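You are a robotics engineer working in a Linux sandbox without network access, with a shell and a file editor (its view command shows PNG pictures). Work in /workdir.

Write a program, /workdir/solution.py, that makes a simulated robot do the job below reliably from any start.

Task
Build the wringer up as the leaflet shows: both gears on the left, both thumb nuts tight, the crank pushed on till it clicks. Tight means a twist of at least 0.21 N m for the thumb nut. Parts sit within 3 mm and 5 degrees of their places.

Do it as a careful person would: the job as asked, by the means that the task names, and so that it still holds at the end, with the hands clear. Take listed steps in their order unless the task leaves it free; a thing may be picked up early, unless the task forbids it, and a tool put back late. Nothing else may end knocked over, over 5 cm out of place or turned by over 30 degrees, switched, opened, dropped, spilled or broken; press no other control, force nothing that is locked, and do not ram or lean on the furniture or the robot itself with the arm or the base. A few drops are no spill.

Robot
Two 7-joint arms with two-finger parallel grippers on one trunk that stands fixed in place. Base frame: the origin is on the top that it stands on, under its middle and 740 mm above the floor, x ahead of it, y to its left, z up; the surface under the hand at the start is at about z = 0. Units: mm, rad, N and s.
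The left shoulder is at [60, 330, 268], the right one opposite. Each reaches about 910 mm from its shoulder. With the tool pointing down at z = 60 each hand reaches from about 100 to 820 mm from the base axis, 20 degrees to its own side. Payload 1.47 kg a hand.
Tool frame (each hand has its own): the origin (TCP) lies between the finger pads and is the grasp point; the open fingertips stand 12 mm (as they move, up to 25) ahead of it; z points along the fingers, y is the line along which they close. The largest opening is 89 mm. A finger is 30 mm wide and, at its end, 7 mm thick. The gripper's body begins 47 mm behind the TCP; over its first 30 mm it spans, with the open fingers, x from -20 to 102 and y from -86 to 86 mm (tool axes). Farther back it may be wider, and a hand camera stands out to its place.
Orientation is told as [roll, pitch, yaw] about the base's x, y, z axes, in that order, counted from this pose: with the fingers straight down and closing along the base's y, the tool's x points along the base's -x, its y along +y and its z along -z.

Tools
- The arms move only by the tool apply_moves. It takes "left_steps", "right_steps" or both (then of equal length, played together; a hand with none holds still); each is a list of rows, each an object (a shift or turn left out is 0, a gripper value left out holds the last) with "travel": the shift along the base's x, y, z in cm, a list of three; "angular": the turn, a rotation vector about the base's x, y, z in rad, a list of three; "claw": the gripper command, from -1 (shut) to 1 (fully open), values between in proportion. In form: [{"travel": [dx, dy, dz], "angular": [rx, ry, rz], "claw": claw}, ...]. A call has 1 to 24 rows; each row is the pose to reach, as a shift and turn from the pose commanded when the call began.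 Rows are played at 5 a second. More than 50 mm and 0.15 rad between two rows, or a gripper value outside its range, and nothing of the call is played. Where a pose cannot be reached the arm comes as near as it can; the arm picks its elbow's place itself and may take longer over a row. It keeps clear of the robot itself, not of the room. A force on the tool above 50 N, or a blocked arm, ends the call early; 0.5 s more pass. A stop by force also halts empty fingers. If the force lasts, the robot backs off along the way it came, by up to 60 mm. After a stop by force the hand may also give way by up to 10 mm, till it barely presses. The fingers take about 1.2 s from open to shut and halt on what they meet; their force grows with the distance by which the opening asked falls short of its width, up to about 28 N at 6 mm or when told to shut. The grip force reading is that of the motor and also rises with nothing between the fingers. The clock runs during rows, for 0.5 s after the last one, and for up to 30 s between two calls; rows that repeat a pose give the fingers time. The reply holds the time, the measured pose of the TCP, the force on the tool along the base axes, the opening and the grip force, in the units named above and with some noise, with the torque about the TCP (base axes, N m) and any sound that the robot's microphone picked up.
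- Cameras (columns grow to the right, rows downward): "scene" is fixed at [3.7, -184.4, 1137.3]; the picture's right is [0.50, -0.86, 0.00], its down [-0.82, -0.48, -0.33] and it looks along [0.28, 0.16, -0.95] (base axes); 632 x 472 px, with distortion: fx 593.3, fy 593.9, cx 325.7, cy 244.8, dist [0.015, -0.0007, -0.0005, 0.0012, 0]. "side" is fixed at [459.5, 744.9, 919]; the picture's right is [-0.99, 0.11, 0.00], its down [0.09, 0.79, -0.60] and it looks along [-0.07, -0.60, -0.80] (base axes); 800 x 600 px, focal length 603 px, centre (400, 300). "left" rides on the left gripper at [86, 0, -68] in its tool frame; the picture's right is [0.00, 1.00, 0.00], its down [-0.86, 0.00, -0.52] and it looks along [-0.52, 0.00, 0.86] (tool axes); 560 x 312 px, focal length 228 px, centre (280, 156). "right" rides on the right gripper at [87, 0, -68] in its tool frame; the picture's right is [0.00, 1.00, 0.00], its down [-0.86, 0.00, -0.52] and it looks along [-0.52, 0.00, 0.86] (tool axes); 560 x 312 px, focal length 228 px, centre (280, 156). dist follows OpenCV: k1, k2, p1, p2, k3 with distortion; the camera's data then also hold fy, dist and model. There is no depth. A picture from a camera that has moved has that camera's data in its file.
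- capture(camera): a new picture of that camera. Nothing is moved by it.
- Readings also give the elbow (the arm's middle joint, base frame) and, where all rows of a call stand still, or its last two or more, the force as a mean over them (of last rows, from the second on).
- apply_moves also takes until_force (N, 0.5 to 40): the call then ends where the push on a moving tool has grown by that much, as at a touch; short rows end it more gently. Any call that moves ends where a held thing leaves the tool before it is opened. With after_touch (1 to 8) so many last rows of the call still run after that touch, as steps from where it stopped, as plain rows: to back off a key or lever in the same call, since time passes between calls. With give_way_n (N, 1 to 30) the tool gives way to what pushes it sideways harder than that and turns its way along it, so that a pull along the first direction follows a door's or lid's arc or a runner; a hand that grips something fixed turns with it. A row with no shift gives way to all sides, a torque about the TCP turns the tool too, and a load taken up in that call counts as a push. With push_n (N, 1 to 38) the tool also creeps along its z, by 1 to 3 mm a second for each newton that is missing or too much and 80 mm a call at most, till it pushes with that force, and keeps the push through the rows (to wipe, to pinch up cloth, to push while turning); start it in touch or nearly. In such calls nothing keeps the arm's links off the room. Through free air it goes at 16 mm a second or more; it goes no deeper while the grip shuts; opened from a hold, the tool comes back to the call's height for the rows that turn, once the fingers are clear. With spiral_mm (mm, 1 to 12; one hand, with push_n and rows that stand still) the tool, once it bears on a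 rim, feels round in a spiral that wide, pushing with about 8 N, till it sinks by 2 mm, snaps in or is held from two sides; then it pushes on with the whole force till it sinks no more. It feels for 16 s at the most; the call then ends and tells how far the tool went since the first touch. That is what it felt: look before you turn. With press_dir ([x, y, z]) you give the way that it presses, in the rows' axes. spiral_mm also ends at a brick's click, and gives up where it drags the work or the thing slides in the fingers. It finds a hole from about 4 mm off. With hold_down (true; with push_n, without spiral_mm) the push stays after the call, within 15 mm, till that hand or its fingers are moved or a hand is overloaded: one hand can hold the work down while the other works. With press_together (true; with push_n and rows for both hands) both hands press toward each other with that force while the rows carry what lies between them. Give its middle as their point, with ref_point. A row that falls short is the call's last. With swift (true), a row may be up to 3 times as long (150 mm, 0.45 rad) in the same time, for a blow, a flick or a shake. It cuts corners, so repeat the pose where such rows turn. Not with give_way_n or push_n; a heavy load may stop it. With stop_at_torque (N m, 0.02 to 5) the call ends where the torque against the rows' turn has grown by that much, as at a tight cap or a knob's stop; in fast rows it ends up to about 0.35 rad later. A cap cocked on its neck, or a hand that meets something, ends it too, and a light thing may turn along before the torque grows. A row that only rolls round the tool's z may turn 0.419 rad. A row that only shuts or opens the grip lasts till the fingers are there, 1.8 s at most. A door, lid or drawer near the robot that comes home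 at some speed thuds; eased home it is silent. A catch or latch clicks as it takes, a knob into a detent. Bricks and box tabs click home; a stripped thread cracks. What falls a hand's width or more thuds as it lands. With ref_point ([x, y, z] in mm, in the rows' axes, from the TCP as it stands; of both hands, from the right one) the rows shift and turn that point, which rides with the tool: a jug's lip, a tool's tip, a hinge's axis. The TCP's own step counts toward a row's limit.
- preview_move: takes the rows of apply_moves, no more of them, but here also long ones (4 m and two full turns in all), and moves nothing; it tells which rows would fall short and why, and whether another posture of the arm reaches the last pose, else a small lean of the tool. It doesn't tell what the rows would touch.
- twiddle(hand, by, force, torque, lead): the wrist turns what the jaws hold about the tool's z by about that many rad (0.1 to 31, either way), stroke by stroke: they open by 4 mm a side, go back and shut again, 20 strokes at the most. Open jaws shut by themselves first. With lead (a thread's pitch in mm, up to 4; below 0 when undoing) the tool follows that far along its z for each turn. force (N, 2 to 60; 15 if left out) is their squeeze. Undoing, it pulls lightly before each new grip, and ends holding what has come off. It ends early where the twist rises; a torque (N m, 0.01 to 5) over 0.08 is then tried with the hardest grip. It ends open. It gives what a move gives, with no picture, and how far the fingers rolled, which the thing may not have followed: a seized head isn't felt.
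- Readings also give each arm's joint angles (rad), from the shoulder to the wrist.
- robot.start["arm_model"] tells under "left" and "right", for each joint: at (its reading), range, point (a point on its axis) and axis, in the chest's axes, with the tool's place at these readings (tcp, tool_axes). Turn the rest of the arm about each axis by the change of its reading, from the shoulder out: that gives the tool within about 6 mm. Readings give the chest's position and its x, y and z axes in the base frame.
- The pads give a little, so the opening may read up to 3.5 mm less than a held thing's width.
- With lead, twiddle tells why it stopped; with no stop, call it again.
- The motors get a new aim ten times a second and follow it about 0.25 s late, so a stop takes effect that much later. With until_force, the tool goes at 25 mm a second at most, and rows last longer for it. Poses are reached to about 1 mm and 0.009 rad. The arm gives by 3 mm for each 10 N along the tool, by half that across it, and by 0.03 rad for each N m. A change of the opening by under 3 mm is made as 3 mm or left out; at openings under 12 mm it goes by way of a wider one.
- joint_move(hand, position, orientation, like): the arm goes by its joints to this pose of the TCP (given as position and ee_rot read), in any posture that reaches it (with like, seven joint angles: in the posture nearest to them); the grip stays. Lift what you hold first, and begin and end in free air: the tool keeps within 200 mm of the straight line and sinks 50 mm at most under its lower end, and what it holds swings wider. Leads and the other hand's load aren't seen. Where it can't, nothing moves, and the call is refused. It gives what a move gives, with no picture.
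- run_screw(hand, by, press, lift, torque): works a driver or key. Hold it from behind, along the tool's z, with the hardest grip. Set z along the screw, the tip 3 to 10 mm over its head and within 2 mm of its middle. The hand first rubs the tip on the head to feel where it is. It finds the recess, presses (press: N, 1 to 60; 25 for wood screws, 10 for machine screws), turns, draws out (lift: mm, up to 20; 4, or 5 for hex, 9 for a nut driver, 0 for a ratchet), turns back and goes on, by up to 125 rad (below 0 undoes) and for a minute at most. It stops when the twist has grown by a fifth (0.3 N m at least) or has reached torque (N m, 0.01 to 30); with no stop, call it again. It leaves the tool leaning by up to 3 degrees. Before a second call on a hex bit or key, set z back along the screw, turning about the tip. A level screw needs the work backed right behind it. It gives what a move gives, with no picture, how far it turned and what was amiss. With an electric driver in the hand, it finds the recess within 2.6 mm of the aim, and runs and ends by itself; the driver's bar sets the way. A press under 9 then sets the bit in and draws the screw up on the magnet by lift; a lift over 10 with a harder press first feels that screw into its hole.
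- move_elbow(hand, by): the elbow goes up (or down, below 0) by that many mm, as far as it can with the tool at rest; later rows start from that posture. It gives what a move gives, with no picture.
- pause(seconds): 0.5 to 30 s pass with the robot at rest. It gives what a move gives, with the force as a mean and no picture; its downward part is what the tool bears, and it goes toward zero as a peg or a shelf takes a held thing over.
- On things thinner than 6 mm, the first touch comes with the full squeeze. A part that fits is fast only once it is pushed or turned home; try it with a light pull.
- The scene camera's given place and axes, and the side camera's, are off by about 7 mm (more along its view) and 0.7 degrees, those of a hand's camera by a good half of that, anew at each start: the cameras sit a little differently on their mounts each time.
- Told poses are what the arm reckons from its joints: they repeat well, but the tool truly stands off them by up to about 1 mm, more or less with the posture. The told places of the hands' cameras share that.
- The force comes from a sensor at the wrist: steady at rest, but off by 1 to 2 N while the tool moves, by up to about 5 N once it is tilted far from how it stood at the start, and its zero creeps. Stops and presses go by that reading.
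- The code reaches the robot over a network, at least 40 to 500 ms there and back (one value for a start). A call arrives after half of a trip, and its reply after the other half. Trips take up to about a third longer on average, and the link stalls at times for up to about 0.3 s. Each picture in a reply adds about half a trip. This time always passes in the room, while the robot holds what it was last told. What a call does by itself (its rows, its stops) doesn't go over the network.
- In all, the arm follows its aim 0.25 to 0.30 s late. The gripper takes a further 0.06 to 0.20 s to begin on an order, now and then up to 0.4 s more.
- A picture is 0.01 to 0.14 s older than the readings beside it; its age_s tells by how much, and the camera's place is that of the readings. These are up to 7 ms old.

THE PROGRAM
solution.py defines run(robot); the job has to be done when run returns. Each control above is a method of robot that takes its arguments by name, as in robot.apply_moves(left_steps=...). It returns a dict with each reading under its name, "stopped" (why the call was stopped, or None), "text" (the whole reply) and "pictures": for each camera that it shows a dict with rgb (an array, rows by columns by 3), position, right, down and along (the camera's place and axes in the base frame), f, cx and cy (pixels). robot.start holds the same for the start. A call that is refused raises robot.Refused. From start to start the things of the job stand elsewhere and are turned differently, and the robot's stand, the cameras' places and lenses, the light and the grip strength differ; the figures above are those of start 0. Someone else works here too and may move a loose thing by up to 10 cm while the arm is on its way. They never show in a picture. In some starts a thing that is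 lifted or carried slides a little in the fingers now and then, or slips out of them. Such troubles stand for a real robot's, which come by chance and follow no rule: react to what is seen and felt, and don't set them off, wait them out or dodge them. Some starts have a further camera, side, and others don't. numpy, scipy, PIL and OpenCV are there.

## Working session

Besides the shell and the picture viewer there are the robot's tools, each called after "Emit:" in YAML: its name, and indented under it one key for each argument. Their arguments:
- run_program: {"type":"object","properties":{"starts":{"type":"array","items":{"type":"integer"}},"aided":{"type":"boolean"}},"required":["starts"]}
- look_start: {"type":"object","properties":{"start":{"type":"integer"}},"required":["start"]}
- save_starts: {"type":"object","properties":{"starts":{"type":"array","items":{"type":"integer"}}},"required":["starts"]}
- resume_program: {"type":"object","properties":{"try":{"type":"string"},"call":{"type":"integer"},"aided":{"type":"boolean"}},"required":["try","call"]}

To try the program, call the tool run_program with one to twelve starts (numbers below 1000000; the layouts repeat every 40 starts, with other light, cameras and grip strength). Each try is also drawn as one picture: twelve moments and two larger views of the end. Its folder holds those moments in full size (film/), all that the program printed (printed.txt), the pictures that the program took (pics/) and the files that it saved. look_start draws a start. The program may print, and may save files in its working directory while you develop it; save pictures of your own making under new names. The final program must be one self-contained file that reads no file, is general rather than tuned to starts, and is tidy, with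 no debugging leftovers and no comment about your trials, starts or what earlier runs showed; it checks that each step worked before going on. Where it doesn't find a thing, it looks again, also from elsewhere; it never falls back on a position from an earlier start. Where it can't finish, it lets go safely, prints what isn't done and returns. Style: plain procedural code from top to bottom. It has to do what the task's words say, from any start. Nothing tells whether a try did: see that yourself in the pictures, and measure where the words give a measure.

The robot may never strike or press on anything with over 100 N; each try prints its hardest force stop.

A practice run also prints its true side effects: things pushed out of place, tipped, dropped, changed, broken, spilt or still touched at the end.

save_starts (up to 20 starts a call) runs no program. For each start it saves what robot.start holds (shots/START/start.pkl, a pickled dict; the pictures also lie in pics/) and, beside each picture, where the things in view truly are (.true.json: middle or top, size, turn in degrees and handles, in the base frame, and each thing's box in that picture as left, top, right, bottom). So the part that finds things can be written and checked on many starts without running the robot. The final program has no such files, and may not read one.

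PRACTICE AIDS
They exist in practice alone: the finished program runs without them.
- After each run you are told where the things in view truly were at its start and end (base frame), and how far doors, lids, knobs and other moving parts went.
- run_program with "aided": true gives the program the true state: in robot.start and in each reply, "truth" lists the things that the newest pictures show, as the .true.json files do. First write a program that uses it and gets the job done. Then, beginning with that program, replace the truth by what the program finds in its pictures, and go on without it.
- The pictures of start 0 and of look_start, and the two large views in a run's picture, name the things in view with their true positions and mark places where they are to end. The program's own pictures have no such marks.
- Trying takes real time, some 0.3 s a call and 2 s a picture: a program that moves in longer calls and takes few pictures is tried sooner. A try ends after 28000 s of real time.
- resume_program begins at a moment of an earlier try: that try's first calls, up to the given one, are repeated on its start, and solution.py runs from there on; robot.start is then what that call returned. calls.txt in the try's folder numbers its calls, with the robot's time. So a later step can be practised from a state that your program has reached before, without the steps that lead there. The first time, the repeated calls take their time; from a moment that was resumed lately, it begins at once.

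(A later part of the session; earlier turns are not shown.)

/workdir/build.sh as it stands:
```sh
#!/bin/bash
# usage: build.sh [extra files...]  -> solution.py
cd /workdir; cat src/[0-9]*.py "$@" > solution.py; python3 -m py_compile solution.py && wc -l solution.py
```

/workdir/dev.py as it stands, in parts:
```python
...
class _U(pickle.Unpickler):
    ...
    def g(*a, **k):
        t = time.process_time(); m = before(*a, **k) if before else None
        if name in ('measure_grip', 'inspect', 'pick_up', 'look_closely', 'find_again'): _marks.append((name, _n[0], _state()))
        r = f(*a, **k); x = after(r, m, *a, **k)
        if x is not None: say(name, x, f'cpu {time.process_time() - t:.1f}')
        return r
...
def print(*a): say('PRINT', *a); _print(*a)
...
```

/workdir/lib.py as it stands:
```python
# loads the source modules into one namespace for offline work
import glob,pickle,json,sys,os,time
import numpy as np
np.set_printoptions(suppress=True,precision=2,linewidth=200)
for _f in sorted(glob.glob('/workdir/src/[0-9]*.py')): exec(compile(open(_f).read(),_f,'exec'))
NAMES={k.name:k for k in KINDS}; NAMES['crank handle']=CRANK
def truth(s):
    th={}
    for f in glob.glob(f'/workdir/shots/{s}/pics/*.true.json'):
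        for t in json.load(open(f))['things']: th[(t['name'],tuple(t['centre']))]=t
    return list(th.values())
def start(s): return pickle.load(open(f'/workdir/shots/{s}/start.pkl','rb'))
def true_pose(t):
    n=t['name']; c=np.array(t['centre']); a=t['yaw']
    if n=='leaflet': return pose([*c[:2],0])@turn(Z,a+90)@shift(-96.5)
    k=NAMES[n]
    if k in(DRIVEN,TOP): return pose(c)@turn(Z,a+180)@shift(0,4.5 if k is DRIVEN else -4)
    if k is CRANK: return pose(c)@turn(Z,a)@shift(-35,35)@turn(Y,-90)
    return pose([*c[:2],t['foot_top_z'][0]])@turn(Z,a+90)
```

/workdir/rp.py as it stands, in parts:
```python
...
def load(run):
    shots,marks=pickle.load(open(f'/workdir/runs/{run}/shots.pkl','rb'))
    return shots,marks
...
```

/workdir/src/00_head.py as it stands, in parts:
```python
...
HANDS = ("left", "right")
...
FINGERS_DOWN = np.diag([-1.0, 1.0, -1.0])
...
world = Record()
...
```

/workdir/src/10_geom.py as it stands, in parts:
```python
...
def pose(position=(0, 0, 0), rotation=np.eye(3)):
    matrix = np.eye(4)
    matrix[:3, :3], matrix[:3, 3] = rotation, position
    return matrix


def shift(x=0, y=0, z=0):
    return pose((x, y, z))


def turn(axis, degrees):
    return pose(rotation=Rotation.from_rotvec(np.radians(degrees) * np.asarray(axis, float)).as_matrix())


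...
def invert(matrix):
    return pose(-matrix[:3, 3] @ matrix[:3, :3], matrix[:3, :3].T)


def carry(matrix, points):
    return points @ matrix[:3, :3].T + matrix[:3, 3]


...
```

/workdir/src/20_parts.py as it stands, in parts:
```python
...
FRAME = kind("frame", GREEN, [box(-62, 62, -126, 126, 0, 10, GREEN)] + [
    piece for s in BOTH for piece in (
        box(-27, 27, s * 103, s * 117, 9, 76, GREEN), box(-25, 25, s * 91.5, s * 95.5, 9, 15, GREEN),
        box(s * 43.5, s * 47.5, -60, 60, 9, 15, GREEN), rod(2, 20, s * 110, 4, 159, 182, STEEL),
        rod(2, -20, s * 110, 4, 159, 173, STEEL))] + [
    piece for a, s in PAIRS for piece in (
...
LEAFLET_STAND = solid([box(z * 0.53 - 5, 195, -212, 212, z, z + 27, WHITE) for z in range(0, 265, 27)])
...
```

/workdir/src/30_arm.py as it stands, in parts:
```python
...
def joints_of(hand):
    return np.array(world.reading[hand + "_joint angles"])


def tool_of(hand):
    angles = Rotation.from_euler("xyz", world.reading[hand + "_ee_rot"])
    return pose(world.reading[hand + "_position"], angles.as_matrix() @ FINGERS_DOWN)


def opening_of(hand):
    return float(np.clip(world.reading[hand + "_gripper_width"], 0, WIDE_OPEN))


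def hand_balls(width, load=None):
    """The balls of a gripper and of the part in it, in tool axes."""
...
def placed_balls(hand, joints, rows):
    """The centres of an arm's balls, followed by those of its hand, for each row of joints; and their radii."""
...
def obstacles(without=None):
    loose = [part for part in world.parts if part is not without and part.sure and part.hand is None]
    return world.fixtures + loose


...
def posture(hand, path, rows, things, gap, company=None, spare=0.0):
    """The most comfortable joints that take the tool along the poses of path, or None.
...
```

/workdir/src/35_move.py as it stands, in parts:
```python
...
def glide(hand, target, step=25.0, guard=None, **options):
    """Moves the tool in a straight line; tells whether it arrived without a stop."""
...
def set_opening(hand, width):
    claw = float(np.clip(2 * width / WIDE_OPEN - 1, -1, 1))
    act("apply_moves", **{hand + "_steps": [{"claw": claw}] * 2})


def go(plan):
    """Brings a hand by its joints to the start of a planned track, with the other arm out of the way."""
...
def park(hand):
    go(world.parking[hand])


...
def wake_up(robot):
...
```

View /workdir/v/a.png

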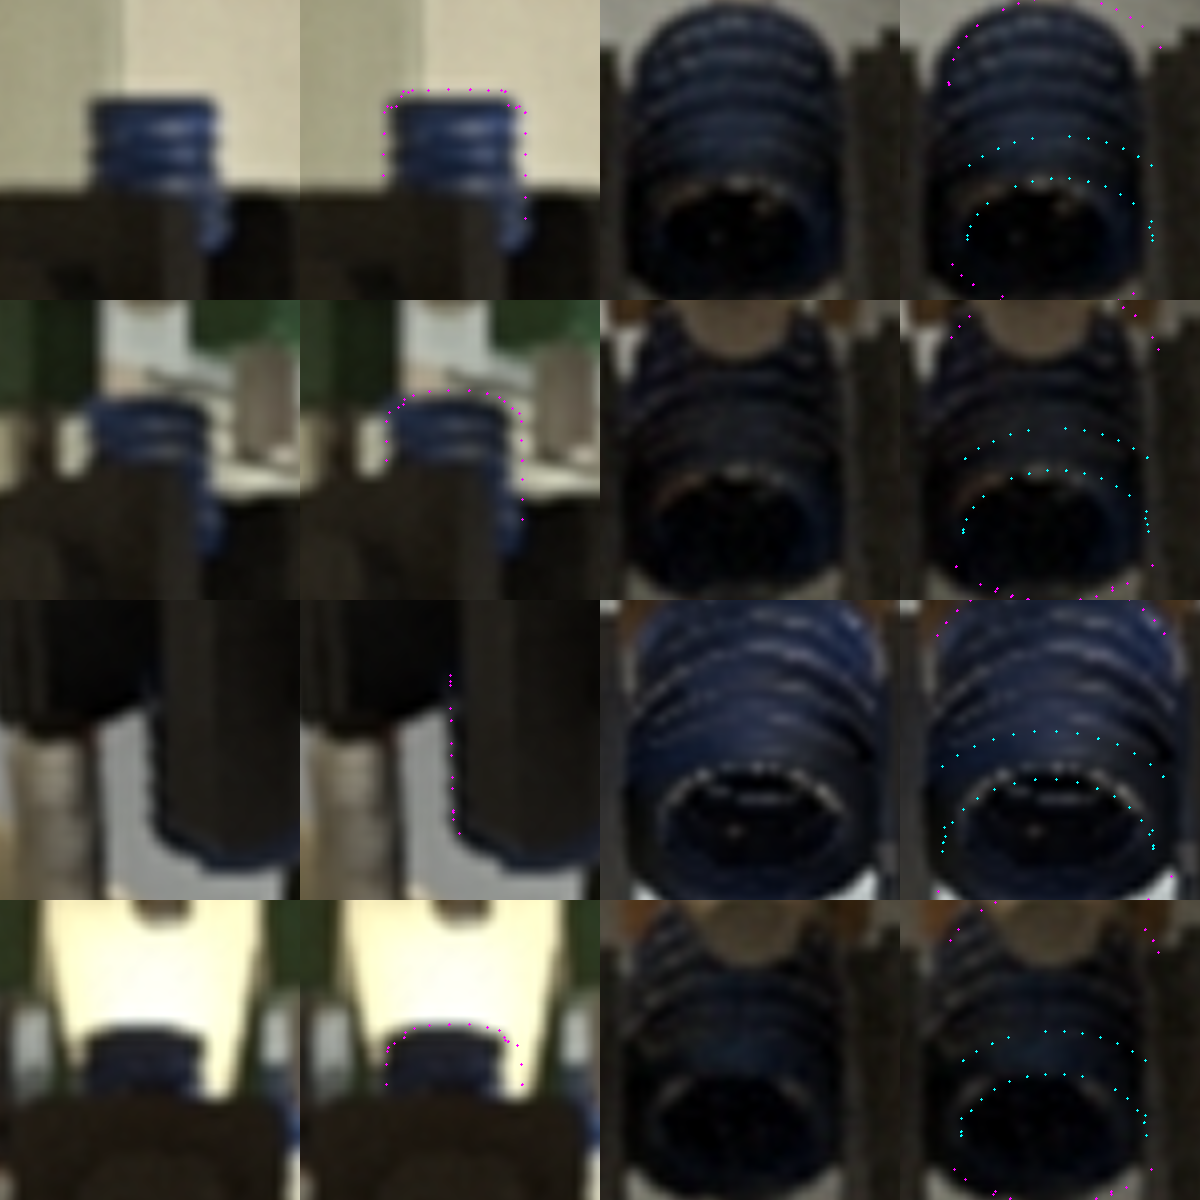

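```bash
cd /workdir && cat > x6.py <<'E'


import os, pickle, time
def run(robot):
    wake_up(robot); s = int(os.getcwd().split('start')[-1]); rng = np.random.default_rng(s)
    world.frame = Record(shape=FRAME.shape, pose=shift(290, 100))
    world.fixtures += [world.frame, Record(shape=LEAFLET_STAND, pose=shift(505, 157))]
    for h in HANDS: park(h)
    hand = 'left' if s in (9, 13, 20) else 'right'; out = []; t0 = time.time()
    while time.time() - t0 < 500:
        if hand == 'left':
            b = rng.uniform(-50, 110); r = rng.uniform(190, 230); lean = rng.uniform(0, 55) * (rng.random() < .7); ld = b + rng.uniform(-70, 70); z = rng.uniform(70, 90)
        else:
            b = rng.uniform(-100, 100); r = rng.uniform(200, 300); lean = rng.uniform(0, 70) * (rng.random() < .8); ld = b + rng.uniform(-70, 70); z = rng.choice([65, 70, 100, 150])
        out_dir = turn(Z, b)[:3, 0]
        tool = pose([60, -330, z] + r * out_dir) @ turn(turn(Z, ld)[:3, 1], lean) @ turn(Z, rng.uniform(0, 360)) @ pose(rotation=FINGERS_DOWN)
        w = rng.choice([30, 40, 89]) if rng.random() < .5 else opening_of(hand)
        plan = posture(hand, [shift(z=25) @ tool, tool], hand_balls(w), obstacles(), 10)
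        if not plan: continue
        try:
            if abs(w - opening_of(hand)) > 3: set_opening(hand, w)
            go(plan)
            glide(hand, pose(-170 * out_dir) @ tool, 12)
        except Setback as e:
            continue
        rd = world.reading
        out.append((hand, joints_of('left'), joints_of('right'), opening_of(hand), tool_of(hand), [l for l in rd['text'].split('\n') if 'reach' in l or 'stopped' in l]))
        try: glide(hand, pose(60 * out_dir + 30 * Z) @ tool_of(hand), 25)
        except Setback: pass
    pickle.dump(out, open('bound.pkl', 'wb'))
E
./build.sh x6.py
```

```text
1750 solution.py
```

Emit:
run_program:
  starts: [9,13,20,27,30,35]
  aided: true

```text
start 9: the program ran to its end; ended at 797 s after 327 calls; force stops 0; side effects: none; picture: runs/014_start9/film.png
truly, at the start (base frame, mm): drip pan middle [338.0, -272.0, 10.0], turned -107.0 degrees; bearing fork middle [436.0, 20.0, 25.0], turned 129.0 degrees; bearing fork middle [165.0, 13.0, 25.0], turned 138.0 degrees; driven roller middle [199.0, 411.0, 30.0], turned -180.0 degrees; top roller middle [273.0, 419.0, 30.0], turned -180.0 degrees; pressure block middle [113.0, -91.0, 11.0], turned 151.0 degrees; pressure block middle [28.0, -199.0, 11.0], turned 82.0 degrees; pressure spring middle [381.0, -131.0, 9.0], turned 86.0 degrees; pressure spring middle [585.0, -253.0, 9.0], turned -100.0 degrees; top bar middle [482.0, -243.0, 17.0], turned -91.0 degrees; feed board middle [344.0, 427.0, 16.0], turned -96.0 degrees; feed board middle [443.0, 428.0, 16.0], turned -89.0 degrees; thumb nut middle [255.0, -125.0, 7.0], turned 84.0 degrees; thumb nut middle [197.0, -307.0, 7.0], turned 170.0 degrees; crank handle middle [585.0, 405.0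, 12.0], turned -10.0 degrees; leaflet middle [601.0, 124.0, 133.0], turned -90.0 degrees
truly, at the end (base frame, mm): drip pan middle [338.0, -272.0, 10.0], turned -107.0 degrees; bearing fork middle [436.0, 20.0, 25.0], turned 129.0 degrees; bearing fork middle [165.0, 13.0, 25.0], turned 138.0 degrees; driven roller middle [199.0, 411.0, 30.0], turned -180.0 degrees; top roller middle [273.0, 419.0, 30.0], turned -180.0 degrees; pressure block middle [113.0, -91.0, 11.0], turned 151.0 degrees; pressure block middle [28.0, -199.0, 11.0], turned 82.0 degrees; pressure spring middle [381.0, -131.0, 9.0], turned 86.0 degrees; pressure spring middle [585.0, -253.0, 9.0], turned -100.0 degrees; top bar middle [482.0, -243.0, 17.0], turned -91.0 degrees; feed board middle [344.0, 427.0, 16.0], turned -96.0 degrees; feed board middle [443.0, 428.0, 16.0], turned -89.0 degrees; thumb nut middle [255.0, -125.0, 7.0], turned 84.0 degrees; thumb nut middle [197.0, -307.0, 7.0], turned 170.0 degrees; crank handle middle [585.0, 405.0, 12.0], turned -10.0 degrees

start 13: the program ran to its end; ended at 779 s after 323 calls; force stops 0; side effects: none; picture: runs/014_start13/film.png
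truly, at the start (base frame, mm): drip pan middle [359.0, -241.0, 10.0], turned -91.0 degrees; bearing fork middle [122.0, 35.0, 25.0], turned -61.0 degrees; bearing fork middle [230.0, -240.0, 25.0], turned -41.0 degrees; driven roller middle [199.0, 411.0, 30.0], turned -180.0 degrees; top roller middle [273.0, 419.0, 30.0], turned -180.0 degrees; pressure block middle [191.0, -173.0, 11.0], turned 134.0 degrees; pressure block middle [257.0, -83.0, 11.0], turned -30.0 degrees; pressure spring middle [193.0, 89.0, 9.0], turned -162.0 degrees; pressure spring middle [129.0, -106.0, 9.0], turned -89.0 degrees; top bar middle [478.0, -235.0, 17.0], turned -89.0 degrees; feed board middle [343.0, 419.0, 16.0], turned -92.0 degrees; feed board middle [427.0, 424.0, 16.0], turned -88.0 degrees; thumb nut middle [78.0, -208.0, 7.0], turned -127.0 degrees; thumb nut middle [165.0, -368.0, 7.0], turned -162.0 degrees; crank handle middle [618.0, 401.0, 12.0], turned 26.0 degrees; leaflet middle [580.0, 117.0, 133.0], turned -90.0 degrees
truly, at the end (base frame, mm): drip pan middle [359.0, -241.0, 10.0], turned -91.0 degrees; bearing fork middle [122.0, 35.0, 25.0], turned -61.0 degrees; bearing fork middle [230.0, -240.0, 25.0], turned -41.0 degrees; driven roller middle [199.0, 411.0, 30.0], turned -180.0 degrees; top roller middle [273.0, 419.0, 30.0], turned -180.0 degrees; pressure block middle [191.0, -173.0, 11.0], turned 134.0 degrees; pressure block middle [257.0, -83.0, 11.0], turned -30.0 degrees; pressure spring middle [193.0, 89.0, 9.0], turned -162.0 degrees; pressure spring middle [129.0, -106.0, 9.0], turned -89.0 degrees; top bar middle [478.0, -235.0, 17.0], turned -89.0 degrees; feed board middle [343.0, 419.0, 16.0], turned -92.0 degrees; feed board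 middle [427.0, 424.0, 16.0], turned -88.0 degrees; thumb nut middle [78.0, -208.0, 7.0], turned -127.0 degrees; thumb nut middle [165.0, -368.0, 7.0], turned -162.0 degrees; crank handle middle [618.0, 401.0, 12.0], turned 26.0 degrees

start 20: the program ran to its end; ended at 791 s after 349 calls; force stops 0; side effects: none; picture: runs/014_start20/film.png
truly, at the start (base frame, mm): drip pan middle [376.0, -234.0, 10.0], turned -91.0 degrees; bearing fork middle [257.0, -330.0, 25.0], turned 180.0 degrees; bearing fork middle [157.0, -62.0, 25.0], turned 31.0 degrees; driven roller middle [199.0, 411.0, 30.0], turned -180.0 degrees; top roller middle [273.0, 419.0, 30.0], turned -180.0 degrees; pressure block middle [457.0, 5.0, 11.0], turned -106.0 degrees; pressure block middle [85.0, -224.0, 11.0], turned -89.0 degrees; pressure spring middle [187.0, -12.0, 9.0], turned 99.0 degrees; pressure spring middle [83.0, -32.0, 9.0], turned 116.0 degrees; top bar middle [479.0, -229.0, 17.0], turned -93.0 degrees; feed board middle [347.0, 451.0, 16.0], turned -88.0 degrees; feed board middle [445.0, 463.0, 16.0], turned -85.0 degrees; thumb nut middle [114.0, -177.0, 7.0], turned -51.0 degrees; thumb nut middle [277.0, -162.0, 7.0], turned 87.0 degrees; crank handle middle [595.0, 414.0, 12.0], turned -36.0 degrees; leaflet middle [594.0, 128.0, 133.0], turned -91.0 degrees
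truly, at the end (base frame, mm): drip pan middle [376.0, -234.0, 10.0], turned -91.0 degrees; bearing fork middle [257.0, -330.0, 25.0], turned 180.0 degrees; bearing fork middle [157.0, -62.0, 25.0], turned 31.0 degrees; driven roller middle [199.0, 411.0, 30.0], turned -180.0 degrees; top roller middle [273.0, 419.0, 30.0], turned -180.0 degrees; pressure block middle [457.0, 5.0, 11.0], turned -106.0 degrees; pressure block middle [85.0, -224.0, 11.0], turned -89.0 degrees; pressure spring middle [187.0, -12.0, 9.0], turned 99.0 degrees; pressure spring middle [83.0, -32.0, 9.0], turned 116.0 degrees; top bar middle [479.0, -229.0, 17.0], turned -93.0 degrees; feed board middle [347.0, 451.0, 16.0], turned -88.0 degrees; feed board middle [445.0, 463.0, 16.0], turned -85.0 degrees; thumb nut middle [114.0, -177.0, 7.0], turned -51.0 degrees; thumb nut middle [277.0, -162.0, 7.0], turned 87.0 degrees; crank handle middle [595.0, 414.0, 12.0], turned -36.0 degrees

start 27: the program ran to its end; ended at 808 s after 294 calls; force stops 0; side effects: none; picture: runs/014_start27/film.png
truly, at the start (base frame, mm): drip pan middle [282.0, -102.0, 10.0], turned -178.0 degrees; bearing fork middle [124.0, 194.0, 25.0], turned 63.0 degrees; bearing fork middle [306.0, -312.0, 25.0], turned -3.0 degrees; driven roller middle [199.0, 411.0, 30.0], turned -180.0 degrees; top roller middle [273.0, 419.0, 30.0], turned -180.0 degrees; pressure block middle [167.0, -295.0, 11.0], turned -152.0 degrees; pressure block middle [190.0, -354.0, 11.0], turned 145.0 degrees; pressure spring middle [184.0, 16.0, 9.0], turned -39.0 degrees; pressure spring middle [69.0, -247.0, 9.0], turned 123.0 degrees; top bar middle [480.0, -235.0, 17.0], turned -90.0 degrees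; feed board middle [330.0, 422.0, 14.0], turned -90.0 degrees; feed board middle [442.0, 432.0, 16.0], turned -85.0 degrees; thumb nut middle [352.0, -185.0, 7.0], turned -3.0 degrees; thumb nut middle [263.0, -262.0, 7.0], turned 104.0 degrees; crank handle middle [559.0, 462.0, 12.0], turned -18.0 degrees; leaflet middle [602.0, 157.0, 133.0], turned -91.0 degrees
truly, at the end (base frame, mm): drip pan middle [282.0, -102.0, 10.0], turned -178.0 degrees; bearing fork middle [124.0, 194.0, 25.0], turned 63.0 degrees; bearing fork middle [283.0, -316.0, 12.0], turned 13.0 degrees; driven roller middle [199.0, 411.0, 30.0], turned -180.0 degrees; top roller middle [273.0, 419.0, 30.0], turned -180.0 degrees; pressure block middle [167.0, -295.0, 11.0], turned -152.0 degrees; pressure block middle [190.0, -354.0, 11.0], turned 145.0 degrees; pressure spring middle [184.0, 16.0, 9.0], turned -39.0 degrees; pressure spring middle [69.0, -247.0, 9.0], turned 123.0 degrees; top bar middle [480.0, -235.0, 17.0], turned -90.0 degrees; feed board middle [330.0, 422.0, 14.0], turned -90.0 degrees; feed board middle [442.0, 432.0, 16.0], turned -85.0 degrees; thumb nut middle [352.0, -185.0, 7.0], turned -3.0 degrees; thumb nut middle [322.0, -233.0, 7.0], turned 100.0 degrees; crank handle middle [559.0, 462.0, 12.0], turned -18.0 degrees; milk hopper middle [395.0, 795.0, 34.0], turned -90.0 degrees

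start 30: the program ran to its end; ended at 809 s after 315 calls; force stops 0; side effects: none; picture: runs/014_start30/film.png
truly, at the start (base frame, mm): drip pan middle [346.0, -230.0, 10.0], turned 92.0 degrees; bearing fork middle [95.0, 56.0, 25.0], turned 18.0 degrees; bearing fork middle [35.0, -215.0, 25.0], turned 6.0 degrees; driven roller middle [199.0, 411.0, 30.0], turned -180.0 degrees; top roller middle [273.0, 419.0, 30.0], turned -180.0 degrees; pressure block middle [97.0, -41.0, 11.0], turned -71.0 degrees; pressure block middle [420.0, -254.0, 11.0], turned -14.0 degrees; pressure spring middle [230.0, -290.0, 9.0], turned -67.0 degrees; pressure spring middle [333.0, -383.0, 9.0], turned 178.0 degrees; top bar middle [480.0, -235.0, 17.0], turned -90.0 degrees; feed board middle [358.0, 419.0, 16.0], turned -88.0 degrees; feed board middle [434.0, 435.0, 16.0], turned -88.0 degrees; thumb nut middle [211.0, -234.0, 7.0], turned -63.0 degrees; thumb nut middle [141.0, -247.0, 7.0], turned 74.0 degrees; crank handle middle [540.0, 439.0, 12.0], turned 17.0 degrees; leaflet middle [581.0, 143.0, 133.0], turned -88.0 degrees
truly, at the end (base frame, mm): drip pan middle [346.0, -230.0, 10.0], turned 92.0 degrees; bearing fork middle [95.0, 56.0, 25.0], turned 18.0 degrees; bearing fork middle [35.0, -215.0, 25.0], turned 6.0 degrees; driven roller middle [199.0, 411.0, 30.0], turned -180.0 degrees; top roller middle [273.0, 419.0, 30.0], turned -180.0 degrees; pressure block middle [97.0, -41.0, 11.0], turned -71.0 degrees; pressure block middle [420.0, -254.0, 11.0], turned -14.0 degrees; pressure spring middle [230.0, -290.0, 9.0], turned -67.0 degrees; pressure spring middle [333.0, -383.0, 9.0], turned 178.0 degrees; top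 bar middle [480.0, -235.0, 17.0], turned -90.0 degrees; feed board middle [358.0, 419.0, 16.0], turned -88.0 degrees; feed board middle [434.0, 435.0, 16.0], turned -88.0 degrees; thumb nut middle [217.0, -171.0, 7.0], turned -53.0 degrees; thumb nut middle [141.0, -247.0, 7.0], turned 74.0 degrees; crank handle middle [540.0, 439.0, 12.0], turned 17.0 degrees; milk hopper middle [395.0, 795.0, 34.0], turned -90.0 degrees

start 35: the program ran to its end; ended at 790 s after 314 calls; force stops 0; side effects: none; picture: runs/014_start35/film.png
truly, at the start (base frame, mm): drip pan middle [372.0, -192.0, 10.0], turned -93.0 degrees; bearing fork middle [118.0, 176.0, 25.0], turned -8.0 degrees; bearing fork middle [91.0, -196.0, 25.0], turned 148.0 degrees; driven roller middle [199.0, 411.0, 30.0], turned -180.0 degrees; top roller middle [273.0, 419.0, 30.0], turned -180.0 degrees; pressure block middle [401.0, -34.0, 11.0], turned -90.0 degrees; pressure block middle [421.0, -321.0, 11.0], turned 175.0 degrees; pressure spring middle [393.0, 56.0, 9.0], turned -120.0 degrees; pressure spring middle [168.0, 62.0, 9.0], turned 102.0 degrees; top bar middle [480.0, -235.0, 17.0], turned -90.0 degrees; feed board middle [350.0, 421.0, 16.0], turned -89.0 degrees; feed board middle [440.0, 397.0, 16.0], turned -97.0 degrees; thumb nut middle [224.0, -127.0, 7.0], turned 130.0 degrees; thumb nut middle [256.0, -375.0, 7.0], turned -171.0 degrees; crank handle middle [587.0, 411.0, 12.0], turned 16.0 degrees; leaflet middle [599.0, 117.0, 133.0], turned -90.0 degrees
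truly, at the end (base frame, mm): drip pan middle [329.0, -222.0, 10.0], turned -92.0 degrees; bearing fork middle [118.0, 176.0, 25.0], turned -8.0 degrees; bearing fork middle [84.0, -213.0, 25.0], turned 148.0 degrees; driven roller middle [199.0, 411.0, 30.0], turned -180.0 degrees; top roller middle [273.0, 419.0, 30.0], turned -180.0 degrees; pressure block middle [401.0, -34.0, 11.0], turned -90.0 degrees; pressure block middle [421.0, -321.0, 11.0], turned 175.0 degrees; pressure spring middle [393.0, 56.0, 9.0], turned -120.0 degrees; pressure spring middle [168.0, 62.0, 9.0], turned 102.0 degrees; top bar middle [480.0, -235.0, 17.0], turned -90.0 degrees; feed board middle [350.0, 421.0, 16.0], turned -89.0 degrees; feed board middle [440.0, 397.0, 16.0], turned -97.0 degrees; thumb nut middle [224.0, -127.0, 7.0], turned 130.0 degrees; thumb nut middle [256.0, -375.0, 7.0], turned -171.0 degrees; crank handle middle [587.0, 411.0, 12.0], turned 16.0 degrees; milk hopper middle [395.0, 795.0, 34.0], turned -90.0 degrees
```

```bash
cd /workdir && cat > t_x.py <<'E'
from lib import *
wake_up(Record(start=start(9)))
D=[d for f in glob.glob('runs/014_*/bound.pkl') for d in pickle.load(open(f,'rb'))]
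import collections,re
print(collections.Counter((d[0],re.sub(r'[\d.]+','#',' '.join(d[5]))[60:130]) for d in D))
for hand in HANDS:
  rows_=[]
  for d in D:
    if d[0]!=hand or 'body' not in ' '.join(d[5]): continue
    j=d[1+HANDS.index(hand)]; rows=hand_balls(d[3]); p,r=placed_balls(hand,j[None],rows); p=p[0]
    o,orad=placed_balls('right',d[2][None],np.zeros((0,4))); n=11 if hand=='right' else 19; o=o[0][:n]; orad=orad[:n]
    k=19; g=np.linalg.norm(p[k:,None]-o,axis=2)-r[k:,None]-orad
    a,b=np.unravel_index(g.argmin(),g.shape); a+=k
    loc=carry(invert(d[4]),o[b])
    rows_.append((g.min(),f"{g.min():5.0f} ball {a if a<28 else rows[a-28].round()} vs {b} w {d[3]:.0f} lean {np.degrees(np.arccos(-d[4][2,2])):.0f} z {d[4][2,3]:.0f} r {np.hypot(d[4][0,3]-60,d[4][1,3]+330):.0f} dir {loc.round()} J4 {j[3]:.2f}"))
  print(hand,len(rows_)); rows_.sort(); print('\n'.join(x[1] for x in rows_[::max(len(rows_)//32,1)]))
E
python3 t_x.py
```

```text
Counter({('left', "w # (row #: the arm would meet the robot's body; short by # mm and # r"): 181, ('right', "ow # (row #: the arm would meet the robot's body; short by # mm and # "): 167, ('left', 'w # (row #: the arm would meet the other arm; short by # mm and # rad)'): 92, ('right', 'ow # (row #: joint #, # at its end (# is at the shoulder); short by # '): 46, ('right', ''): 43, ('right', 'ow # (row #: joint # at its end (# is at the shoulder); short by # mm '): 6, ('right', 'ow # (row #: joint #, #, # at its end (# is at the shoulder); short by'): 1})
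left 181
   16 ball [ -47.   -5. -110.   15.] vs 5 w 89 lean 0 z 89 r 127 dir [-124.  -25. -129.] J4 1.90
   16 ball [  0. -81. -68.   8.] vs 4 w 88 lean 0 z 95 r 130 dir [ -64. -113.  -73.] J4 1.76
   18 ball [  0.  81. -69.   8.] vs 4 w 89 lean 0 z 90 r 154 dir [  5. 154. -77.] J4 1.87
   18 ball [  0.  61. -47.   8.] vs 3 w 30 lean 2 z 88 r 126 dir [ 38. 121. -27.] J4 1.91
   19 ball [-47.   5. -98.  15.] vs 4 w 40 lean 0 z 86 r 127 dir [-126.   16.  -82.] J4 1.36
   19 ball [  0.  81. -69.   8.] vs 4 w 89 lean 0 z 94 r 146 dir [ 45. 140. -73.] J4 1.67
   20 ball [  0. -81. -69.   8.] vs 4 w 89 lean 13 z 92 r 136 dir [  22. -148.  -44.] J4 2.02
   20 ball [  0.  81. -69.   8.] vs 4 w 89 lean 0 z 102 r 143 dir [-56. 131. -65.] J4 1.88
   21 ball [-47.  -5. -98.  15.] vs 4 w 40 lean 15 z 79 r 101 dir [-110.  -44.  -64.] J4 1.53
   21 ball [ 92.   0. -79.  16.] vs 4 w 30 lean 0 z 102 r 141 dir [117.  78. -66.] J4 1.79
   22 ball [  0. -81. -69.   8.] vs 4 w 89 lean 0 z 86 r 125 dir [ -73. -102.  -82.] J4 1.89
   22 ball [  0.  81. -68.   8.] vs 4 w 88 lean 0 z 100 r 140 dir [ 63. 125. -68.] J4 2.01
   23 ball [  0.  65. -50.   8.] vs 4 w 40 lean 0 z 100 r 135 dir [ 40. 129. -68.] J4 1.99
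   24 ball [ 92.   0. -79.  16.] vs 4 w 89 lean 0 z 97 r 133 dir [102.  86. -70.] J4 1.80
   24 ball [-12.  24.  20.   4.] vs 3 w 40 lean 48 z 93 r 104 dir [-62.  63.  60.] J4 2.28
   24 ball [  0.  65. -50.   8.] vs 4 w 40 lean 26 z 100 r 126 dir [-49. 128. -41.] J4 1.95
   25 ball [ 92.   0. -79.  16.] vs 4 w 88 lean 11 z 97 r 125 dir [106.  82. -51.] J4 1.03
   25 ball [  0.  61. -47.   8.] vs 4 w 30 lean 2 z 96 r 135 dir [ 19. 137. -67.] J4 1.40
   25 ball [-12.  24.  20.   4.] vs 2 w 40 lean 44 z 87 r 106 dir [-58.  84.  32.] J4 1.66
   26 ball [-15. -46. -53.   6.] vs 4 w 30 lean 9 z 97 r 115 dir [ -69. -104.  -53.] J4 1.16
   27 ball [ 12. -48.   8.   4.] vs 3 w 89 lean 45 z 96 r 111 dir [ 85. -71.  21.] J4 2.23
   27 ball [ 92.   0. -79.  16.] vs 4 w 40 lean 19 z 83 r 115 dir [ 91.  90. -65.] J4 2.04
   27 ball [-12. -24.  20.   4.] vs 2 w 40 lean 50 z 81 r 107 dir [-73. -65.  44.] J4 1.40
   28 ball [-12.  48.   9.   4.] vs 3 w 88 lean 29 z 94 r 108 dir [-85.  65.  31.] J4 1.85
   28 ball [-12. -19.  21.   4.] vs 2 w 30 lean 54 z 92 r 106 dir [-72. -56.  57.] J4 1.53
   29 ball [-12.  48.   8.   4.] vs 3 w 89 lean 43 z 93 r 113 dir [-64.  77.  59.] J4 1.86
   30 ball [12. 19. 21.  4.] vs 3 w 30 lean 50 z 96 r 104 dir [81. 38. 59.] J4 1.67
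   30 ball [-12.  48.   8.   4.] vs 2 w 89 lean 35 z 95 r 122 dir [-75.  90.  37.] J4 1.73
   31 ball [-12.  48.   8.   4.] vs 3 w 89 lean 54 z 95 r 120 dir [-58.  89.  61.] J4 1.33
   32 ball [-12. -19.  21.   4.] vs 2 w 30 lean 41 z 79 r 111 dir [-73. -40.  74.] J4 1.84
   33 ball [-12. -24.  20.   4.] vs 2 w 40 lean 46 z 92 r 115 dir [-33. -61.  93.] J4 1.42
   35 ball [-12. -24.  20.   4.] vs 2 w 40 lean 22 z 87 r 115 dir [-54. -97.  34.] J4 2.10
   36 ball [-12. -19.  21.   4.] vs 2 w 30 lean 27 z 96 r 111 dir [-82. -43.  63.] J4 1.87
   37 ball [-12.  24.  20.   4.] vs 2 w 40 lean 37 z 98 r 115 dir [-67.  45.  84.] J4 1.22
   39 ball [-12.  48.   8.   4.] vs 2 w 89 lean 48 z 91 r 96 dir [-72.  11.  64.] J4 1.57
   40 ball [-12.  19.  21.   4.] vs 2 w 30 lean 38 z 87 r 116 dir [-79.  34.  78.] J4 1.58
   46 ball [ 92.   0. -79.  16.] vs 4 w 40 lean 54 z 89 r 128 dir [135. -66.  -4.] J4 2.43
right 167
    5 ball [-47.   5. -98.  15.] vs 6 w 89 lean 8 z 151 r 108 dir [-113.   40. -103.] J4 3.10
   10 ball [ 92.   0. -84.  16.] vs 6 w 88 lean 0 z 165 r 170 dir [ 164.   34. -103.] J4 3.02
   11 ball [ 92.   0. -84.  16.] vs 7 w 89 lean 35 z 115 r 149 dir [142.  67. -89.] J4 2.92
   14 ball [ 92.   0. -79.  16.] vs 6 w 89 lean 38 z 156 r 115 dir [153.  33. -29.] J4 2.83
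   15 ball [ 92.   0. -79.  16.] vs 5 w 30 lean 17 z 112 r 144 dir [169.  21. -62.] J4 2.98
   17 ball [ 92.   0. -84.  16.] vs 7 w 89 lean 9 z 163 r 176 dir [146.  71. -83.] J4 2.93
   18 ball [ 92.   0. -84.  16.] vs 5 w 30 lean 20 z 104 r 103 dir [101. -84. -82.] J4 3.15
   19 ball [  0. -61. -47.   8.] vs 5 w 30 lean 11 z 152 r 131 dir [  12. -137.  -53.] J4 3.07
   19 ball [ 92.   0. -79.  16.] vs 4 w 30 lean 29 z 76 r 127 dir [143.  50. -38.] J4 2.97
   20 ball [  0. -81. -69.   8.] vs 5 w 89 lean 13 z 113 r 144 dir [   0. -159.  -79.] J4 3.10
   20 ball [-12. -24.  20.   4.] vs 3 w 40 lean 62 z 152 r 98 dir [-52. -61.  66.] J4 2.74
   21 ball [12. 24. 20.  4.] vs 2 w 40 lean 50 z 72 r 103 dir [54. 47. 74.] J4 2.79
   22 ball [12. 19. 21.  4.] vs 2 w 30 lean 38 z 78 r 102 dir [59. 62. 56.] J4 2.96
   23 ball 23 vs 7 w 40 lean 15 z 77 r 126 dir [-151.   59. -156.] J4 3.16
   24 ball [-47.  -5. -98.  15.] vs 4 w 89 lean 15 z 76 r 115 dir [-128.  -11.  -72.] J4 3.16
   24 ball [ 92.   0. -79.  16.] vs 4 w 40 lean 18 z 68 r 142 dir [154.  56. -56.] J4 3.10
   24 ball [-12. -24.  20.   4.] vs 3 w 40 lean 65 z 109 r 104 dir [-53. -41.  80.] J4 2.64
   25 ball 23 vs 7 w 30 lean 16 z 81 r 121 dir [-134.   83. -149.] J4 3.16
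   25 ball [12. 48.  9.  4.] vs 2 w 88 lean 35 z 72 r 106 dir [77. 57. 46.] J4 3.00
   26 ball 23 vs 6 w 40 lean 0 z 107 r 140 dir [ -55.  136. -162.] J4 3.16
   27 ball [ 12. -19.  21.   4.] vs 3 w 30 lean 61 z 106 r 107 dir [ 47. -55.  79.] J4 2.66
   27 ball [ 92.   0. -84.  16.] vs 5 w 30 lean 0 z 108 r 162 dir [ 147.  -72. -110.] J4 3.16
   28 ball [12. 48.  8.  4.] vs 3 w 89 lean 55 z 79 r 112 dir [47. 85. 69.] J4 2.70
   28 ball [-15. -46. -53.   6.] vs 5 w 30 lean 19 z 153 r 103 dir [-92. -74. -29.] J4 3.00
   29 ball [ -47.   -5. -110.   15.] vs 6 w 40 lean 0 z 153 r 131 dir [-105.  -86. -115.] J4 3.11
   30 ball [ 4. 29.  9.  5.] vs 3 w 40 lean 63 z 112 r 112 dir [ 15. 103.  41.] J4 2.76
   30 ball [-12. -48.   8.   4.] vs 4 w 89 lean 21 z 160 r 124 dir [-75. -96.  26.] J4 2.96
   31 ball 19 vs 8 w 88 lean 23 z 81 r 138 dir [ -37.  204. -156.] J4 3.05
   32 ball [-12.  24.  20.   4.] vs 2 w 40 lean 52 z 78 r 116 dir [-36.  92.  62.] J4 2.81
   36 ball [12. 48.  8.  4.] vs 2 w 89 lean 61 z 72 r 90 dir [49.  9. 75.] J4 2.70
   38 ball [-12.  24.  20.   4.] vs 2 w 40 lean 55 z 81 r 110 dir [-84.  14.  71.] J4 2.76
   39 ball [-12. -48.   8.   4.] vs 2 w 89 lean 20 z 78 r 112 dir [-97. -45.  35.] J4 3.09
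   40 ball [ 12. -24.  20.   4.] vs 2 w 40 lean 33 z 68 r 122 dir [  24. -106.   58.] J4 2.94
   42 ball [12. 19. 21.  4.] vs 1 w 30 lean 65 z 72 r 117 dir [73. 51. 83.] J4 2.66
```

```bash
cd /workdir && cat > t_x.py <<'E'
from lib import *
from scipy.optimize import least_squares
wake_up(Record(start=start(9)))
D=[d for f in glob.glob('runs/014_*/bound.pkl') for d in pickle.load(open(f,'rb'))]
B=[d for d in D if 'body' in ' '.join(d[5])]
T=np.array([d[4] for d in B]); W=np.array([d[3] for d in B]); L=np.array([d[0]=='left' for d in B])
def gaps(p):
    z1=p[0]; out=[]
    for k,(x,y,z,r,wy) in enumerate(p[1:].reshape(-1,5)):
        g=[]
        for s in (1,-1):
            c=np.column_stack([0*W+x,s*(y+wy*W/100),0*W+z,0*W+1]); q=np.einsum('nij,nj->ni',T,c)
            g.append(np.sqrt((q[:,0]-60)**2+(q[:,1]+330)**2+np.maximum(q[:,2]-z1,0)**2)-r)
        out.append(np.min(g,0))
    return np.array(out)
p0=np.array([150, 0,10,10,85,40, 0,55,-50,85,25, 90,0,-80,90,0, -30,0,-100,105,0, 0,20,-130,110,0, 0,0,-220,115,0],float)
prior=np.r_[60,np.tile([15,20,20,30,25],6)]
res=least_squares(lambda p:np.r_[gaps(p).min(0)/2,(p-p0)/prior],p0,loss='soft_l1'); p=res.x
print(p[0]); print(p[1:].reshape(-1,5).round()); g=gaps(p); print(np.bincount(g.argmin(0))); e=g.min(0)
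for m in (L,~L): print(np.percentile(e[m],[0,2,10,50,90,98,100]).round(1))
for i in np.argsort(-e)[:14]: print(B[i][0],e[i].round(),g[:,i].round(),B[i][1+HANDS.index(B[i][0])].round(2),B[i][4][:3,3].round())
E
python3 t_x.py
```

```text
247.8103046383638
[[   1.   13.    0.  101.    9.]
 [  -3.  -32.   -5.   94.   79.]
 [  95.   -6.  -73.   81.   12.]
 [   2.  -45.  -59.   83.  -30.]
 [ -16.    4. -118.  115.   -5.]
 [   0.    0. -220.  115.    0.]]
[169  23  60  74  22]
[-19.9  -9.4  -5.2  -0.3   6.5  12.1  20.4]
[-17.4 -11.9  -8.6   0.1   9.2  16.4  38.1]
right 38.0 [80. 84. 38. 80. 90. 85.] [-1.24 -0.91  0.28  3.16  0.28  0.9   2.4 ] [ 153. -498.   84.]
right 22.0 [ 22.  46. 110.  26.  69. 115.] [-0.56 -1.12  1.16  2.92  0.83  1.58  0.71] [ 174. -252.   80.]
left 20.0 [ 26.  39.  20.  61.  85. 144.] [ 2.22  0.65 -0.68  2.43  0.24 -0.64 -0.92] [ 144. -234.   89.]
right 19.0 [ 90. 101.  19. 109.  94.  85.] [-0.57 -0.9   0.43  3.16  0.44  0.88  2.69] [ 245. -388.   78.]
right 17.0 [55. 73. 17. 57. 62. 72.] [ 1.11 -1.26  0.34  3.16  0.35  1.25  2.3 ] [  94. -169.  116.]
left 15.0 [ 19.  15. 149.  45.  59. 124.] [1.19 0.88 0.07 1.27 0.72 0.93 1.36] [ 189. -366.   86.]
right 14.0 [ 14.  32.  24.  75.  98. 161.] [-2.41  0.4   1.86  2.76 -0.43  1.44 -2.7 ] [ 146. -414.   80.]
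right 14.0 [ 14.  31. 136.  25.  28.  70.] [ 0.3  -0.98  0.42  3.16  0.41  1.22  0.48] [ 158. -250.   77.]
right 14.0 [ 14.  27. 153.  64.  77. 159.] [-0.29 -0.17  0.    2.79  0.03  1.3  -0.67] [ 176. -358.   77.]
right 13.0 [ 20.  13. 134.  20.  58. 103.] [ 0.21 -0.67  0.    3.04 -0.09  1.13 -1.  ] [ 198. -318.   80.]
right 12.0 [ 12.  29.  81.  56. 101. 175.] [-0.24 -0.05 -0.04  2.72  0.1   1.37  1.93] [ 181. -340.   81.]
left 12.0 [ 12.  22. 152.  78.  72. 158.] [1.08 0.93 0.1  1.21 0.69 1.4  1.18] [ 165. -283.   83.]
left 12.0 [ 12.  28. 149.  49.  65. 136.] [1.16 0.91 0.04 1.17 0.59 1.31 1.93] [ 178. -303.   83.]
right 12.0 [ 33.  23. 128.  12.  48. 106.] [-1.8   1.63  2.36  2.92 -0.73  1.86 -0.32] [ 207. -288.  163.]
```

```bash
cd /workdir; ls; wc -l src/*.py dev.py; ls runs | tail -20
```

```text
__pycache__
armfit.py
build.sh
c1.py
cal.pkl
carve.py
carve2.py
colstat.py
dev.py
e.py
ed.py
exp.py
frameP.pkl
grid.py
hist.py
kin0.py
leaf.py
lg.sh
lib.py
maps.py
meas.py
mframe.py
mparts.py
o1.txt
o2.txt
pics
rp.py
runs
shots
show.py
solution.py
src
start0
stats.py
t_cal.py
t_cal2.py
t_close.py
t_crop.py
t_det.py
t_map.py
t_meas.py
t_ortho.py
t_plan.py
t_plan0.py
t_route.py
t_view.py
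t_x.py
tri.py
v
vox.pkl
x1.py
x2.py
x3.py
x4.py
x5.py
x6.py
xlib.py
   40 src/00_head.py
  183 src/10_geom.py
  152 src/20_parts.py
  259 src/30_arm.py
  142 src/35_move.py
  320 src/40_see.py
  213 src/45_map.py
  188 src/50_hold.py
  172 src/60_fit.py
   51 src/70_run.py
   90 dev.py
 1810 total
009_start8
010_start0
010_start8
011_start0
012_start0
012_start10
012_start12
012_start8
013_start0
013_start10
013_start27
013_start34
013_start38
013_start8
014_start13
014_start20
014_start27
014_start30
014_start35
014_start9
```

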